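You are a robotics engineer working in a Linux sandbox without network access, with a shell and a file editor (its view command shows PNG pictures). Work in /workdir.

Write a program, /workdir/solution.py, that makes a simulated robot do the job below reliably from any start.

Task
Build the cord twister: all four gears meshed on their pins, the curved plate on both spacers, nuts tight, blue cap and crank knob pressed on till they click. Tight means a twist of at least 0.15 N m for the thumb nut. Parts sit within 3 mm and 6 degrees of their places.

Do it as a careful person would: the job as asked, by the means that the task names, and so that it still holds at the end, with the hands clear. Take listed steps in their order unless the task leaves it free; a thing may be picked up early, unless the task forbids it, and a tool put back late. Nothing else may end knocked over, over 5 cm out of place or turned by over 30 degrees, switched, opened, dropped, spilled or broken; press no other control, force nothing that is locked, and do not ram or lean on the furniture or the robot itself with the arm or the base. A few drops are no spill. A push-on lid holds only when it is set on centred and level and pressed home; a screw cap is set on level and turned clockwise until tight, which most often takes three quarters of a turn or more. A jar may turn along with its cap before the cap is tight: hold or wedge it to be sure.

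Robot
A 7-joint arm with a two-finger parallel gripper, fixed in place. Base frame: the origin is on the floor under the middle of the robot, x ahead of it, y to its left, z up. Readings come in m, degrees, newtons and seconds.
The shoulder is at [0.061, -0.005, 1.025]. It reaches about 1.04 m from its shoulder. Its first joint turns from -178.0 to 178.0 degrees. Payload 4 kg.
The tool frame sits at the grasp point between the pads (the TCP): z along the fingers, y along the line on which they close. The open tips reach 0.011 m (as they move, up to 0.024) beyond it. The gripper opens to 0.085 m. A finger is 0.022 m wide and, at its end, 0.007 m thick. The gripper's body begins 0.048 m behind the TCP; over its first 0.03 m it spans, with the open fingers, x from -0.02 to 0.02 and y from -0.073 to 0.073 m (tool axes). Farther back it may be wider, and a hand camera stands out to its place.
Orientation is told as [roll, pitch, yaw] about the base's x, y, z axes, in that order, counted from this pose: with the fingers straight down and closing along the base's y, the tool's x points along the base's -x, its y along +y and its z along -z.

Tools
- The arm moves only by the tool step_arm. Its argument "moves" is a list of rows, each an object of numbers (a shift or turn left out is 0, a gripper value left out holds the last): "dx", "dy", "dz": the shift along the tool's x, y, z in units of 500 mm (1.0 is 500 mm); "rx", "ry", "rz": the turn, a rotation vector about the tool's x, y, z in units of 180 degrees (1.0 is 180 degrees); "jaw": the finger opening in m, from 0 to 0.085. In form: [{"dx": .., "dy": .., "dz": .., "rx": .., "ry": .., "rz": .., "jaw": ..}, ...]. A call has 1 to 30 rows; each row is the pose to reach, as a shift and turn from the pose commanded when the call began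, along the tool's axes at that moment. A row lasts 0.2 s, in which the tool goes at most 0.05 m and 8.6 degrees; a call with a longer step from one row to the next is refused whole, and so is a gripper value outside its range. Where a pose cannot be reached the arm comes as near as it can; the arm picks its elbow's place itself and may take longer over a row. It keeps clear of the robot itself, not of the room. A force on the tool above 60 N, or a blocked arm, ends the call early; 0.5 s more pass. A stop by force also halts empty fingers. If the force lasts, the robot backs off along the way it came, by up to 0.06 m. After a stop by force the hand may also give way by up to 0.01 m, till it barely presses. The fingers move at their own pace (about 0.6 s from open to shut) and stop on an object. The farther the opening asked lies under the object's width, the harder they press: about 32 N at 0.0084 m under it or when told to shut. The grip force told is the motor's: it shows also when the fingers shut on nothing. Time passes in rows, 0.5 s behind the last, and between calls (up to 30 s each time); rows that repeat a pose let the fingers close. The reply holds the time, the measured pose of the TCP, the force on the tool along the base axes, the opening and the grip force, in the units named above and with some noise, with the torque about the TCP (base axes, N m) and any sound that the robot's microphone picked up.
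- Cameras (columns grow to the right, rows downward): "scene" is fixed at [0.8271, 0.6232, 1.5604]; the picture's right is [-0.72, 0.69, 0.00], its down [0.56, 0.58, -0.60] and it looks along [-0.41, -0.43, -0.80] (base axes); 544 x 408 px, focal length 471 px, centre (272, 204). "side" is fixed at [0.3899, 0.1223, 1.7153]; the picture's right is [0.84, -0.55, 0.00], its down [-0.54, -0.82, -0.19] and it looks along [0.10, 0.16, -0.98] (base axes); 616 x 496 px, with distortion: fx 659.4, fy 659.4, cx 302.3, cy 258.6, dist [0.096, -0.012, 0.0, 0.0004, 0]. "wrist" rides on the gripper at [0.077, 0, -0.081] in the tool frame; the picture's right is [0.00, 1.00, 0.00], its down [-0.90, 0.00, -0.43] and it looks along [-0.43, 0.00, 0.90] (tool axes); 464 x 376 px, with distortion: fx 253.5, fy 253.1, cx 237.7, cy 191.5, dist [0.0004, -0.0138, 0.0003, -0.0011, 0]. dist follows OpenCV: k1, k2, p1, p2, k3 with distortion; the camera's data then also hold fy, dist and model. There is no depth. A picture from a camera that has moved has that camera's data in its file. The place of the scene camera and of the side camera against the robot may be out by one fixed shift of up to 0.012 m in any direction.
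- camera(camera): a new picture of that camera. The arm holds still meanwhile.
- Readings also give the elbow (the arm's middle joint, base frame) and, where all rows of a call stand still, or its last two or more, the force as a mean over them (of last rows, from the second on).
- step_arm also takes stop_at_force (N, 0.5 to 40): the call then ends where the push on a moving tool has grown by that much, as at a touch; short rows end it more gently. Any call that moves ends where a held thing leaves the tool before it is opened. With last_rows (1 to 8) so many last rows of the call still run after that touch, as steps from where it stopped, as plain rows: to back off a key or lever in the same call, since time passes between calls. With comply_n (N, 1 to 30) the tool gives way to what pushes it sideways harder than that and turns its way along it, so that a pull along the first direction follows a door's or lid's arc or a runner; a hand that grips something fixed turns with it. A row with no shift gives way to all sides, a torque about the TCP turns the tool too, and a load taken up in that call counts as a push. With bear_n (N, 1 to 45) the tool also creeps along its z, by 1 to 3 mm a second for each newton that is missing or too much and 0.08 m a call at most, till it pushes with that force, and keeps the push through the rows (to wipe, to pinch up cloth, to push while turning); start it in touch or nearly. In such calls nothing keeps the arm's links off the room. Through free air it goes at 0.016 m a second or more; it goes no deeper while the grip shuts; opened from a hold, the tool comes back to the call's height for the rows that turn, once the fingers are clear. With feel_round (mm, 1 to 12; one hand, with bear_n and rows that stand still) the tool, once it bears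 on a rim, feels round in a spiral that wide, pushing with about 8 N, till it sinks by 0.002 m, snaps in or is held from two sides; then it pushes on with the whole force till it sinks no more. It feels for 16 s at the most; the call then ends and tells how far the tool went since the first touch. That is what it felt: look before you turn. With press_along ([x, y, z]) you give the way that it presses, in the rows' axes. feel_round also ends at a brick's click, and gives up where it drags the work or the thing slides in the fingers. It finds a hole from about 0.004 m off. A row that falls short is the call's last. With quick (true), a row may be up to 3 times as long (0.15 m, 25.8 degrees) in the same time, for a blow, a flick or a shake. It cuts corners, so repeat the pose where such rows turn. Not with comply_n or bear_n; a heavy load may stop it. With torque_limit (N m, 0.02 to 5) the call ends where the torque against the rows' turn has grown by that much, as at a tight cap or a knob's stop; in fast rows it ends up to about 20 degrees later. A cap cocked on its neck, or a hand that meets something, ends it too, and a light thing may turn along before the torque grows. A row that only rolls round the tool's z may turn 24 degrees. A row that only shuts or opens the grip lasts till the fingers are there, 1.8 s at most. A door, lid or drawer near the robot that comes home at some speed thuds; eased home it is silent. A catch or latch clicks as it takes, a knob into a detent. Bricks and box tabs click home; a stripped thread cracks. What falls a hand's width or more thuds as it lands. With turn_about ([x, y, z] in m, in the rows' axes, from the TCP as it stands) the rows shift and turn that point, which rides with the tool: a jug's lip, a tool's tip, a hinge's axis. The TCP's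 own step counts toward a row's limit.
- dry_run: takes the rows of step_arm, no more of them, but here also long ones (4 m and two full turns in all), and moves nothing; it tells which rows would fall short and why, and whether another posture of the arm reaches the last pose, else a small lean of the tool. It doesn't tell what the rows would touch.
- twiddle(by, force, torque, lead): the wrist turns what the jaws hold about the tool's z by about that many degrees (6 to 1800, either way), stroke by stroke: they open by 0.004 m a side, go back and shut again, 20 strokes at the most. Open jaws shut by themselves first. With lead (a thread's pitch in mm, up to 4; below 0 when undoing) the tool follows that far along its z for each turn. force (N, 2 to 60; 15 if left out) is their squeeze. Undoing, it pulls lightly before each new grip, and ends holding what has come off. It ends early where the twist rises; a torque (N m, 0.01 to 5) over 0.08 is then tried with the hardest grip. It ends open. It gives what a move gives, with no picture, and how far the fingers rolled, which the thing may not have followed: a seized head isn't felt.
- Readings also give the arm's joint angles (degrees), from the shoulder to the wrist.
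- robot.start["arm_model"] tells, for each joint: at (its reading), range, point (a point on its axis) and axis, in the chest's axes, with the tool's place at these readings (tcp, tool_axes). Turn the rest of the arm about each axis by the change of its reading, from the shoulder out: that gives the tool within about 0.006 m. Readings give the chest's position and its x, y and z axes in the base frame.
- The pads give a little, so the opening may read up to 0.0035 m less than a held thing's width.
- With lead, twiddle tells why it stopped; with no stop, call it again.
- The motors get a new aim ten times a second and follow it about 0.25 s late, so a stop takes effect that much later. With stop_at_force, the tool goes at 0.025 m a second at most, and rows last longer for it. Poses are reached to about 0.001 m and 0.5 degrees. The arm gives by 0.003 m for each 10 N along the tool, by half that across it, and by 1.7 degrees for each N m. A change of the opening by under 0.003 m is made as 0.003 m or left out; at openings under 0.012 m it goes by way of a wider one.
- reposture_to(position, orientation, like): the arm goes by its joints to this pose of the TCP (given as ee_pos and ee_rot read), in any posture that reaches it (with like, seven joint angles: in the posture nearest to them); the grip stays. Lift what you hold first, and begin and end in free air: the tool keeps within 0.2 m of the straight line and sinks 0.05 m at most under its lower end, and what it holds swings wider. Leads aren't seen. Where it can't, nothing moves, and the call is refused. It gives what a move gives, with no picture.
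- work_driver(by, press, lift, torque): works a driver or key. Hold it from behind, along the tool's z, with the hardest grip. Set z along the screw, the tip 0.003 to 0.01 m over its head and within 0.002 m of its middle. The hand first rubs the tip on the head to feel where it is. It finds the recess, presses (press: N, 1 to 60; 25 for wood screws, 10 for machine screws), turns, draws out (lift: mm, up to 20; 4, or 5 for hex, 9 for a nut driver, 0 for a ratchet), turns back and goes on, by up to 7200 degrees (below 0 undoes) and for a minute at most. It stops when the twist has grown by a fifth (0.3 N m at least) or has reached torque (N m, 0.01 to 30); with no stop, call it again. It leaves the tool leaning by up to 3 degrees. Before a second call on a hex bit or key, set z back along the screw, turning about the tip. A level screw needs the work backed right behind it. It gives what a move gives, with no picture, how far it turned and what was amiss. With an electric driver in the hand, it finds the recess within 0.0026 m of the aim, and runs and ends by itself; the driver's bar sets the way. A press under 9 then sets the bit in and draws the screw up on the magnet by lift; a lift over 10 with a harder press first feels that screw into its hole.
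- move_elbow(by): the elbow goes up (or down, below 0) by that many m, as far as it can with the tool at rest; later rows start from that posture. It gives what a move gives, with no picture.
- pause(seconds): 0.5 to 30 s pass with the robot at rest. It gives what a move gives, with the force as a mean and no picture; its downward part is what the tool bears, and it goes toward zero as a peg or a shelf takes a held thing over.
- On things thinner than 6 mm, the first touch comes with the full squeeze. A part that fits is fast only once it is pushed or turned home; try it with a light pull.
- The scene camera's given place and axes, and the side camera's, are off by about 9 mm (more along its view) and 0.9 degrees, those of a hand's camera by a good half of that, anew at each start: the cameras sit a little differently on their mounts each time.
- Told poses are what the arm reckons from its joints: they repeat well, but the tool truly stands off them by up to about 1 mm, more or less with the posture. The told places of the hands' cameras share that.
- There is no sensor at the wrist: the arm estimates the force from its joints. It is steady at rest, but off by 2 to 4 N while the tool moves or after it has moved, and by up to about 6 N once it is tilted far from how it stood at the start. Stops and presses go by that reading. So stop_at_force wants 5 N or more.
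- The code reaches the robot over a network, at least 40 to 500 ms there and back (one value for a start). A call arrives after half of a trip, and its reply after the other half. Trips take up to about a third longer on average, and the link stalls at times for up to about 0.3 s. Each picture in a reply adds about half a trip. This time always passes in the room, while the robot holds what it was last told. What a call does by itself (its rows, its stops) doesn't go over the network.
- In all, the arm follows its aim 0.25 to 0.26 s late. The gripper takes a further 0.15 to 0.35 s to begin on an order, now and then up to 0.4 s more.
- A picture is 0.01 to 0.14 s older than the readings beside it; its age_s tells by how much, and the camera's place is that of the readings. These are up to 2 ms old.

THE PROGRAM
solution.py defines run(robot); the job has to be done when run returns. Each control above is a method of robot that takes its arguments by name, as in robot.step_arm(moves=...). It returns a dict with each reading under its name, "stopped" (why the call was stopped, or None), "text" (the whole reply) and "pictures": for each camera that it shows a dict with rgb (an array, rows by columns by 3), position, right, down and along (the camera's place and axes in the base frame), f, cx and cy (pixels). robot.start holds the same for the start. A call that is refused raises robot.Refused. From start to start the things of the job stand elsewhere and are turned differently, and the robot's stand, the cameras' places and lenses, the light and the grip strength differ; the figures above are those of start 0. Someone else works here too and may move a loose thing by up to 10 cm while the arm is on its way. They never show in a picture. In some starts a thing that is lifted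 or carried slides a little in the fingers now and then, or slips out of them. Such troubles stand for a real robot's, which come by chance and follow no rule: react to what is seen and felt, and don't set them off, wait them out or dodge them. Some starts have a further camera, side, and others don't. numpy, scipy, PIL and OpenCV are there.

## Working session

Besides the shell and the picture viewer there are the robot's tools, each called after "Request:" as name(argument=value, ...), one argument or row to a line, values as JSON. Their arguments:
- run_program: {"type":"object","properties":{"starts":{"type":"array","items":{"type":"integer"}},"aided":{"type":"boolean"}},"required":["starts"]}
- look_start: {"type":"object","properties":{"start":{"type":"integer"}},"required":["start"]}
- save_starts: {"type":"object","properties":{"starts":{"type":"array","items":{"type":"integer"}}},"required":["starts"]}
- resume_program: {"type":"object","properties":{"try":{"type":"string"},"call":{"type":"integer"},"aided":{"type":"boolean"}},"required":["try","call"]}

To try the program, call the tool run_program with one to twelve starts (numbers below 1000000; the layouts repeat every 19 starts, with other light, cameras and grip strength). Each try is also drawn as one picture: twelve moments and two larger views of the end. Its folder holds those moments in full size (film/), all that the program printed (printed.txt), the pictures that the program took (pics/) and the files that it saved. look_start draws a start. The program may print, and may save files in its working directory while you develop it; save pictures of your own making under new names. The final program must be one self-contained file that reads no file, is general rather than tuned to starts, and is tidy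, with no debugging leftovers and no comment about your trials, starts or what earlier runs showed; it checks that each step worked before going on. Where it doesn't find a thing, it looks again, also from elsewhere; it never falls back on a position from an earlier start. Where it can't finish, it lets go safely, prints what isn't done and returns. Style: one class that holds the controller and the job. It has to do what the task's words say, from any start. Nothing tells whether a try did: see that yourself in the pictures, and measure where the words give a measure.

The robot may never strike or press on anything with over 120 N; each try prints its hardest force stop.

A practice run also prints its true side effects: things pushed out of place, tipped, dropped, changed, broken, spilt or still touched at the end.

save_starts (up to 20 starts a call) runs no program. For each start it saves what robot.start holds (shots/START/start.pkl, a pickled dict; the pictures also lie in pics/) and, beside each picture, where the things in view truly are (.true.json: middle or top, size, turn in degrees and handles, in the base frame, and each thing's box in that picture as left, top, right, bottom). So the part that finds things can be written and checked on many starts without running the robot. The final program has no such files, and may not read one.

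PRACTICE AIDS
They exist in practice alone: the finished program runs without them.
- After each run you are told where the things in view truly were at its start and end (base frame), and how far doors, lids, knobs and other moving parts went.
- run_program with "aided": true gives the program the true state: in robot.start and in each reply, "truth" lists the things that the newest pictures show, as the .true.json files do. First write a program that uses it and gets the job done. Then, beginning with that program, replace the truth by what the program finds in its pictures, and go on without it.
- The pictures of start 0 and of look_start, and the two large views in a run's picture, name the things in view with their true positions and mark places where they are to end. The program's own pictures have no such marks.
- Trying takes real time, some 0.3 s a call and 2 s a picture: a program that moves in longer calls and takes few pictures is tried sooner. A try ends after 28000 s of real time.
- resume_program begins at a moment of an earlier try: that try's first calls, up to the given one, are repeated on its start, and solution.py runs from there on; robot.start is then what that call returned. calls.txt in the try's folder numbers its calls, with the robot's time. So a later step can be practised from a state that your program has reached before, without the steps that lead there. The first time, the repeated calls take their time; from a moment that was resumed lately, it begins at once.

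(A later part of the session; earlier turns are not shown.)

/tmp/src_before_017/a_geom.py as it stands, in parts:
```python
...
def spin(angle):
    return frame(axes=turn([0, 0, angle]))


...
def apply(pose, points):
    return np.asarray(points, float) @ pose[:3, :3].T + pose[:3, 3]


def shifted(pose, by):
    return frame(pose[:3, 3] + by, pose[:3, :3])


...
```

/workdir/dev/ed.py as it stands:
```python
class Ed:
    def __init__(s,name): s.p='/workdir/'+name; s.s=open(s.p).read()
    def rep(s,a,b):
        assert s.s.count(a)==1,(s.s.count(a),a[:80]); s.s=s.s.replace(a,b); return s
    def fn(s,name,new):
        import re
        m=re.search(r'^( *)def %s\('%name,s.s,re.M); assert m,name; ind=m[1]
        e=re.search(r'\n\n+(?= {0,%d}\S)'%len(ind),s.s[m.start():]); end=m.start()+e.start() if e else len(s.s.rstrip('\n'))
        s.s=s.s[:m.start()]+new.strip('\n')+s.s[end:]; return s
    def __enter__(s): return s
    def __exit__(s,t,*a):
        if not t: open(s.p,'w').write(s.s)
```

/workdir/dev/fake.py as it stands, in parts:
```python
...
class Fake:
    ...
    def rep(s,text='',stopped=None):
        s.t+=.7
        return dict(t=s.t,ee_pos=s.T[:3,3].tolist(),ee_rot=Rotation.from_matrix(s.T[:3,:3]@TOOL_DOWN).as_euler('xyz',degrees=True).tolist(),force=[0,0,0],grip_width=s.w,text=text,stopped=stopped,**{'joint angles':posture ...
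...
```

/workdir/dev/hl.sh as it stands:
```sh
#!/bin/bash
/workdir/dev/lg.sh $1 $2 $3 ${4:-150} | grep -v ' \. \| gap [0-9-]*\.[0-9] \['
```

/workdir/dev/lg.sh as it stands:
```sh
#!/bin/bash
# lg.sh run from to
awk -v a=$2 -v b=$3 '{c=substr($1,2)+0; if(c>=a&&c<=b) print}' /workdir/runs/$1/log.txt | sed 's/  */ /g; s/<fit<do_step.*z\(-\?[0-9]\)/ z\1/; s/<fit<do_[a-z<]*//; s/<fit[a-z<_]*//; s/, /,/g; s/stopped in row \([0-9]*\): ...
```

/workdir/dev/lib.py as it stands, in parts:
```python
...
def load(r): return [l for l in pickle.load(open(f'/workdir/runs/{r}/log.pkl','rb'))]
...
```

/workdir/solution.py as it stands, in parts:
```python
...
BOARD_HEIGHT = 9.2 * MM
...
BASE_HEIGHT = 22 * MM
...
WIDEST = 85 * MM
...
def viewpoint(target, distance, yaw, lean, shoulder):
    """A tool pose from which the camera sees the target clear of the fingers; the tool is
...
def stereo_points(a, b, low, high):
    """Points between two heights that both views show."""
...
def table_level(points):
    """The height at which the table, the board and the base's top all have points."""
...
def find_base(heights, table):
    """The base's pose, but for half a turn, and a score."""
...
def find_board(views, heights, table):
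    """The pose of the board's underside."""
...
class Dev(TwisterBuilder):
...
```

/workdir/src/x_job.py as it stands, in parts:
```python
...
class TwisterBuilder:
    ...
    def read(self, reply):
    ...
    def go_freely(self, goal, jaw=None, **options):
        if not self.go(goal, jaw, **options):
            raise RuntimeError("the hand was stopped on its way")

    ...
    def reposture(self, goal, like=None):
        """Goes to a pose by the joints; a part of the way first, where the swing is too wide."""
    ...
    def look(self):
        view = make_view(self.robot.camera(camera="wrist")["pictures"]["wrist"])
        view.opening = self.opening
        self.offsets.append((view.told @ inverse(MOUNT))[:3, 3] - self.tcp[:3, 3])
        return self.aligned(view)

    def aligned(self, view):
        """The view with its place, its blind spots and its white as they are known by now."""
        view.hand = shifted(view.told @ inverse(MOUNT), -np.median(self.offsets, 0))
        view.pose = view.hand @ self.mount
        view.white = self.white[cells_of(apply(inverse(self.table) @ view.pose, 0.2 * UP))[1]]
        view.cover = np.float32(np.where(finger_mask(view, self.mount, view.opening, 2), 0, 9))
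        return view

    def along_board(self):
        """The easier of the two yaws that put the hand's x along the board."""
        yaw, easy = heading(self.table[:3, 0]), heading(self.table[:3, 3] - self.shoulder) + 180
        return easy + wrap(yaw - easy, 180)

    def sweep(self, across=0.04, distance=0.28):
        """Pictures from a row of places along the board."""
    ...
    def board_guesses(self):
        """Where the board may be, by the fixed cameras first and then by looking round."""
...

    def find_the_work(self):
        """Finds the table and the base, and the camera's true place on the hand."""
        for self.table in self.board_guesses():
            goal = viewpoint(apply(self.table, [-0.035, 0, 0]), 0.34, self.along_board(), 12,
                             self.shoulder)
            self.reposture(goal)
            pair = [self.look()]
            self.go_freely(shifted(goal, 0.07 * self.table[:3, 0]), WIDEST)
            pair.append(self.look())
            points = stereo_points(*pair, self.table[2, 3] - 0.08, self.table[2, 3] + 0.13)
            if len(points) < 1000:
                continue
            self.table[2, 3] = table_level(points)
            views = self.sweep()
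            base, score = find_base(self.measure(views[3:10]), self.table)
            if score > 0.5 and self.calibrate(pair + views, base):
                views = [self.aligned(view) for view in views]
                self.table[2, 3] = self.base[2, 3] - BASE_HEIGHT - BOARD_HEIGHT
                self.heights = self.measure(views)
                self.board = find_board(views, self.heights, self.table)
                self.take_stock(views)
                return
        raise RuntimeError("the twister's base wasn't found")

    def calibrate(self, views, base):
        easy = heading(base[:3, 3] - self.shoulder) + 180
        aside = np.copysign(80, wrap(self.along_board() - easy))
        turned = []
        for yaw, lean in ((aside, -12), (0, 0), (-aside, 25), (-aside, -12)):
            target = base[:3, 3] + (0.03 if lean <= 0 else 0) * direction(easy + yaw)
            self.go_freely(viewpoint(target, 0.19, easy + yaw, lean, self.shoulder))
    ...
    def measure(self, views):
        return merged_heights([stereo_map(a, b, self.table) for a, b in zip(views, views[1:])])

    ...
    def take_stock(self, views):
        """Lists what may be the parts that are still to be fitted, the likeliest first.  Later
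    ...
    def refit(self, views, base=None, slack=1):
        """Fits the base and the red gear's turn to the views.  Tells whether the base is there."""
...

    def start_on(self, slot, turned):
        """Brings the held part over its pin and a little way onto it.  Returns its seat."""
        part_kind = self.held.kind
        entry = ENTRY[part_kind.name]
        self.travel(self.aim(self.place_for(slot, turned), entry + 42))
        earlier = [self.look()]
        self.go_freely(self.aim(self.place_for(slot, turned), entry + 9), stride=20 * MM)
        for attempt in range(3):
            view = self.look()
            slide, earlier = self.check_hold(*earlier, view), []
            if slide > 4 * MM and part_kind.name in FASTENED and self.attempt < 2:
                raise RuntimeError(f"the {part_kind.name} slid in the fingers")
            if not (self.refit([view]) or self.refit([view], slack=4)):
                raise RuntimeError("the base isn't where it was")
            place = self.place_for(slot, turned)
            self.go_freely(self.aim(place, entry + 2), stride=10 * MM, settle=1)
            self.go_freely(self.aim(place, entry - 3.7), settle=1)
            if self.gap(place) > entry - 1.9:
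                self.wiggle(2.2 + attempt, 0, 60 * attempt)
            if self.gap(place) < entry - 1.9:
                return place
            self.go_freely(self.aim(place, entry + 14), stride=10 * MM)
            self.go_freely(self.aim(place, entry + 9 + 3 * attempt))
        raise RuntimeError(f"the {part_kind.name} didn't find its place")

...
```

```bash
cd /workdir && export OMP_NUM_THREADS=1 && python3 - <<'E'
exec(open('/workdir/dev/ed.py').read())
with Ed('src/x_job.py') as e:
    e.fn('find_the_work','''    def find_the_work(self):
        for self.table in self.board_guesses():
            try:
                return self.first_survey()
            except RuntimeError as trouble:
                print(f"looking for the base: {trouble}")
        raise RuntimeError("the twister's base wasn't found")

    def first_survey(self):
        """Finds the table's height, the base, the parts, and the camera's place on the hand."""
        goal = viewpoint(apply(self.table, [-0.035, 0, 0]), 0.34, self.along_board(), 12,
                         self.shoulder)
        self.reposture(goal)
        pair = [self.look()]
        self.go_freely(shifted(goal, 0.07 * self.table[:3, 0]), WIDEST)
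        pair.append(self.look())
        points = stereo_points(*pair, self.table[2, 3] - 0.08, self.table[2, 3] + 0.13)
        if len(points) < 1000:
            raise RuntimeError("no table is to be seen here")
        self.table[2, 3] = table_level(points)
        views = self.sweep()
        base, score = find_base(self.measure(views[3:10]), self.table)
        if score < 0.5 or not self.calibrate(pair + views, base):
            raise RuntimeError("it isn't to be seen here")
        views = [self.aligned(view) for view in views]
        self.table[2, 3] = self.base[2, 3] - BASE_HEIGHT - BOARD_HEIGHT
        self.heights = self.measure(views)
        self.board = find_board(views, self.heights, self.table)
        self.take_stock(views)
''')
E
grep STEP runs/017_start209/log.txt runs/017_start216/log.txt | cut -c1-100
mkdir -p runs/doc_start209 && python3 - <<'E'
import pickle,numpy as np,glob
exec(open('/workdir/src/a_geom.py').read())
st=pickle.load(open('/workdir/runs/017_start209/state_3.pkl','rb'))
b=st['base']; print(b, st['calls'], st['board'])
st['base']=shifted(b@spin(12),0.045*st['table'][:3,0]+0.02*st['table'][:3,1])
pickle.dump(st,open('/workdir/runs/doc_start209/state_3.pkl','wb'))
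E
dev/mk.sh 1 doc_start209/state_3.pkl && cat >> solution.py <<'E'
_o=Dev.do_step
def _ds(s,K,slot):
    _o(s,K,slot); s.todo=[None]
Dev.do_step=_ds
E
python3 dev/fake.py 3 2>&1 | tail -3
```

```text
runs/017_start209/log.txt:c38 t48 ==== STEP big red gear 0 real 168
runs/017_start209/log.txt:c69 t118 ==== STEP white hook gear 0 real 270
runs/017_start209/log.txt:c103 t164 ==== STEP white hook gear 1 real 340
runs/017_start209/log.txt:c138 t212 ==== STEP white hook gear 2 real 418
runs/017_start209/log.txt:c173 t260 ==== STEP black spacer 0 real 494
runs/017_start209/log.txt:c209 t318 ==== STEP black spacer 1 real 597
runs/017_start209/log.txt:c246 t370 ==== STEP curved plate 0 real 688
runs/017_start209/log.txt:c279 t417 ==== STEP thumb nut 0 real 755
runs/017_start209/log.txt:c333 t678 ==== STEP thumb nut 1 real 1153
runs/017_start209/log.txt:c389 t939 ==== STEP blue hub cap 0 real 1694
runs/017_start209/log.txt:c430 t994 ==== STEP crank knob 0 real 1795
runs/017_start216/log.txt:c38 t42 ==== STEP big red gear 0 real 152
runs/017_start216/log.txt:c67 t103 ==== STEP white hook gear 0 real 236
runs/017_start216/log.txt:c101 t147 ==== STEP white hook gear 1 real 303
runs/017_start216/log.txt:c135 t189 ==== STEP white hook gear 2 real 368
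runs/017_start216/log.txt:c166 t220 ==== STEP black spacer 0 real 423
runs/017_start216/log.txt:c200 t267 ==== STEP black spacer 1 real 513
runs/017_start216/log.txt:c234 t309 ==== STEP curved plate 0 real 570
runs/017_start216/log.txt:c267 t352 ==== STEP thumb nut 0 real 649
runs/017_start216/log.txt:c320 t602 ==== STEP thumb nut 1 real 1147
runs/017_start216/log.txt:c369 t834 ==== STEP blue hub cap 0 real 1556
runs/017_start216/log.txt:c406 t880 ==== STEP crank knob 0 real 1634
[[ 0.70572962  0.70846771 -0.00438269  0.5251129 ]
 [-0.70846299  0.70574235  0.00281737  0.38320373]
 [ 0.00508906  0.00111667  0.99998643  0.78120249]
 [ 0.          0.          0.          1.        ]] 138 [[ 7.06918924e-01  7.07294589e-01 -3.28760591e-06  5.19981769e-01]
 [-7.07294589e-01  7.06918924e-01 -1.79727190e-07  3.77873502e-01]
 [ 2.19695077e-06  2.45235842e-06  1.00000000e+00  7.49845261e-01]
 [ 0.00000000e+00  0.00000000e+00  0.00000000e+00  1.00000000e+00]]
2273 solution.py
The cord twister is built.
real 2.2631425857543945
```

Request:
resume_program(
  try="017_start209",
  call=138,
  aided=true,
)

```text
start 209: the program ran to its end; ended at 343 s after 93 calls; force stops 0; side effects: none; picture: runs/022_start209/film.png
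truly, at the start (base frame, m): twister base middle [0.525, 0.383, 0.788], turned -45.0 degrees; big red gear middle [0.442, 0.601, 0.773], turned -62.0 degrees; white hook gear middle [0.614, 0.304, 0.782], turned 165.0 degrees; white hook gear middle [0.738, 0.176, 0.773], turned -89.0 degrees; white hook gear middle [0.472, 0.259, 0.778], turned -40.0 degrees; black spacer middle [0.66, 0.4, 0.757], turned -173.0 degrees; black spacer middle [0.416, 0.482, 0.766], turned 80.0 degrees; curved keeper plate middle [0.682, 0.258, 0.77], turned -135.0 degrees; thumb nut middle [0.351, 0.382, 0.758], turned -17.0 degrees; thumb nut middle [0.56, 0.204, 0.766], turned -58.0 degrees; blue hub cap middle [0.295, 0.455, 0.766], turned -131.0 degrees; crank knob middle [0.528, 0.539, 0.758], turned 61.0 degrees; grey felt board middle [0.52, 0.379, 0.76], turned -45.0 degrees; winder crank middle [0.676, 0.492, 0.837], turned to 0.0 degrees (shut 0.0, open 360.0)
truly, at the end (base frame, m): twister base middle [0.525, 0.384, 0.788], turned -45.0 degrees; big red gear middle [0.516, 0.375, 0.796], turned -136.0 degrees; white hook gear middle [0.553, 0.412, 0.805], turned 67.0 degrees; white hook gear middle [0.568, 0.375, 0.805], turned 20.0 degrees; white hook gear middle [0.516, 0.427, 0.805], turned -141.0 degrees; black spacer middle [0.66, 0.4, 0.757], turned -173.0 degrees; black spacer middle [0.416, 0.482, 0.766], turned 80.0 degrees; curved keeper plate middle [0.682, 0.258, 0.77], turned -135.0 degrees; thumb nut middle [0.351, 0.382, 0.758], turned -17.0 degrees; thumb nut middle [0.56, 0.204, 0.766], turned -58.0 degrees; blue hub cap middle [0.295, 0.456, 0.766], turned -131.0 degrees; crank knob middle [0.528, 0.539, 0.758], turned 61.0 degrees; grey felt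 board middle [0.52, 0.379, 0.76], turned -45.0 degrees; winder crank middle [0.676, 0.492, 0.837], turned to 0.0 degrees (shut 0.0, open 360.0); counter key middle [0.578, 0.553, 0.807], slid to -0.0 (shut 0.0, open 0.005); number wheel middle [0.56, 0.566, 0.777], turned to -0.0 degrees (shut 0.0, open 360.0)
truly, parts that move: winder crank turns from 0 (shut) to 360 (open) degrees: 0 at the start, 0 to 0 on the way, 0 at the end; counter key slides from 0 (shut) to 5 (open) mm: -0 at the start, -0 to -0 on the way, -0 at the end; number wheel turns from 0 (shut) to 360 (open) degrees: -0 at the start, -0 to -0 on the way, -0 at the end; yellow weft row slides from 0 (shut) to 90 (open) mm: 60 at the start, 60 to 60 on the way, 60 at the end; winder spindle turns from 0 (shut) to 360 (open) degrees: 0 at the start, 0 to 0 on the way, 0 at the end; kitchen scale tare button slides from 0 (shut) to 2 (open) mm: -0 at the start, -0 to -0 on the way, -0 at the end
white hook gear: the base isn't where it was
The cord twister is built.
```

```bash
cd /workdir && cat runs/022_start209/printed.txt; dev/hl.sh 022_start209 0 999 200
```

```text
white hook gear: the base isn't where it was
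The cord twister is built.
c138 t212 ==== STEP white hook gear 2 real 0
c147 t223 LOCATE p1 white hook gear 0.78 merit 1.43 err [-0.4 -0.5 0.9] tilt 27/27 yaw -3.0
c147 t223 PLAN 1.55 16/12 > -10/57 gap 11.00 fit t0 w14
c155 t235 PICK p3 0.80 moved [ 0.1 -0.2 -0. ] err [-0.3 -0.7 0.9] tilt 27/27 yaw -2.8 w 13.7 miss [-0.1 -0.4 0. ] [ 0.2 -0.1 -0.2]
c161 t241 HOLD p5 0.34 slid 0.29 far 0.52 [ 0. -0.2 0.1] [ 0.2 0.1 -0.8] err [-0.2 2.9 -0.7] tilt 1/20 yaw -4.0
c161 t241 REFIT False [21. 26.] [0. 0. 0.] yaw 0.0 phase 0.0
c161 t241 REFIT False [20. 28.] [0. 0. 0.] yaw 0.0 phase 0.0
c161 t241 #### RECOVER 1
c166 t247 HOLD p6 0.37 slid 0.50 SLID far 9.95 [ 1.4 0.5 -1.6] [-3.3 17.7 -5.7] err [0.4 0. 0.6] tilt 18/19 yaw 1.0
c198 t276 REFIT False [22. 24. 24. 24. 21. 25.] [0. 0. 0.] yaw 0.0 phase 0.0
c198 t276 REFIT True [73. 75. 64. 73. 67. 72.] [-48.7 -11.2 0.1] yaw -11.9 phase -0.4
c198 t276 STOCK acer:75/95@660,399 late:71/98@664,275 acer:67/99@416,482 nut:72/88@559,203 cap:65/89@295,454 nut:70/85@353,383 gear:63/71@351,491 knob:44/89@501,552 gear:53/27@362,570 acer:32/39@552,2
c204 t306 LOCATE p21 white hook gear 0.72 merit 1.35 err [ 0.6 -0.3 0.8] tilt 0/0 yaw 0.2
c204 t306 PLAN 1.12 0/57 > 0/-80 gap 11.00 fit t0 w14
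c212 t318 PICK p23 0.74 moved [-0.1 -0.2 -0. ] err [ 0.6 -0.5 0.8] tilt 0/0 yaw 0.3 w 13.2 miss [-0.5 0.4 -0.6] [-0. 0.2 0. ]
c217 t326 HOLD p25 0.54 slid 0.49 far 0.57 [-0.1 0.1 0.2] [ 0. -0.9 0.3] err [ 0. -0.4 0.4] tilt 0/0 yaw 0.1
c217 t326 REFIT True [67. 72.] [ 0.3 -0.3 0.4] yaw 0.1 phase -0.2
c230 t340 REFIT True [60. 66. 73. 64. 71. 73.] [ 0.2 0.4 -0.1] yaw -0.1 phase 0.1
c230 t340 SEEN p28 white hook gear 0.74 [-0.3 0.4 1.1] err [ 0.1 -0.5 0.7] tilt 0/0 yaw -0.0
c231 t343 END real 237
```

```bash
cd /workdir && export OMP_NUM_THREADS=1 && python3 - <<'E'
exec(open('/workdir/dev/ed.py').read())
with Ed('src/x_job.py') as e:
    e.rep('''        earlier = [self.look()]
''','''        earlier = [self.look()]
        self.check_base(*earlier)
''')
    e.rep('''            if not (self.refit([view]) or self.refit([view], slack=4)):
                raise RuntimeError("the base isn't where it was")
''','''            self.check_base(view)
''')
    e.rep('''    def start_on(self, slot, turned):
''','''    def check_base(self, view):
        if not (self.refit([view]) or self.refit([view], slack=4)):
            raise RuntimeError("the base isn't where it was")

    def start_on(self, slot, turned):
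''')
E
dev/mk.sh 0 && python3 dev/fake.py 3 2>&1 | tail -3; python3 dev/fake.py 8 0.02 2>&1 | tail -8
```

```text
2277 solution.py
The cord twister is built.
real 14.547101259231567
blue hub cap: the hand was stopped on its way
blue hub cap: the hand was stopped on its way
blue hub cap: the hand was stopped on its way
blue hub cap: the hand was stopped on its way
crank knob: the hand was stopped on its way
crank knob: the hand was stopped on its way
The cord twister is built.
real 22.458686351776123
```

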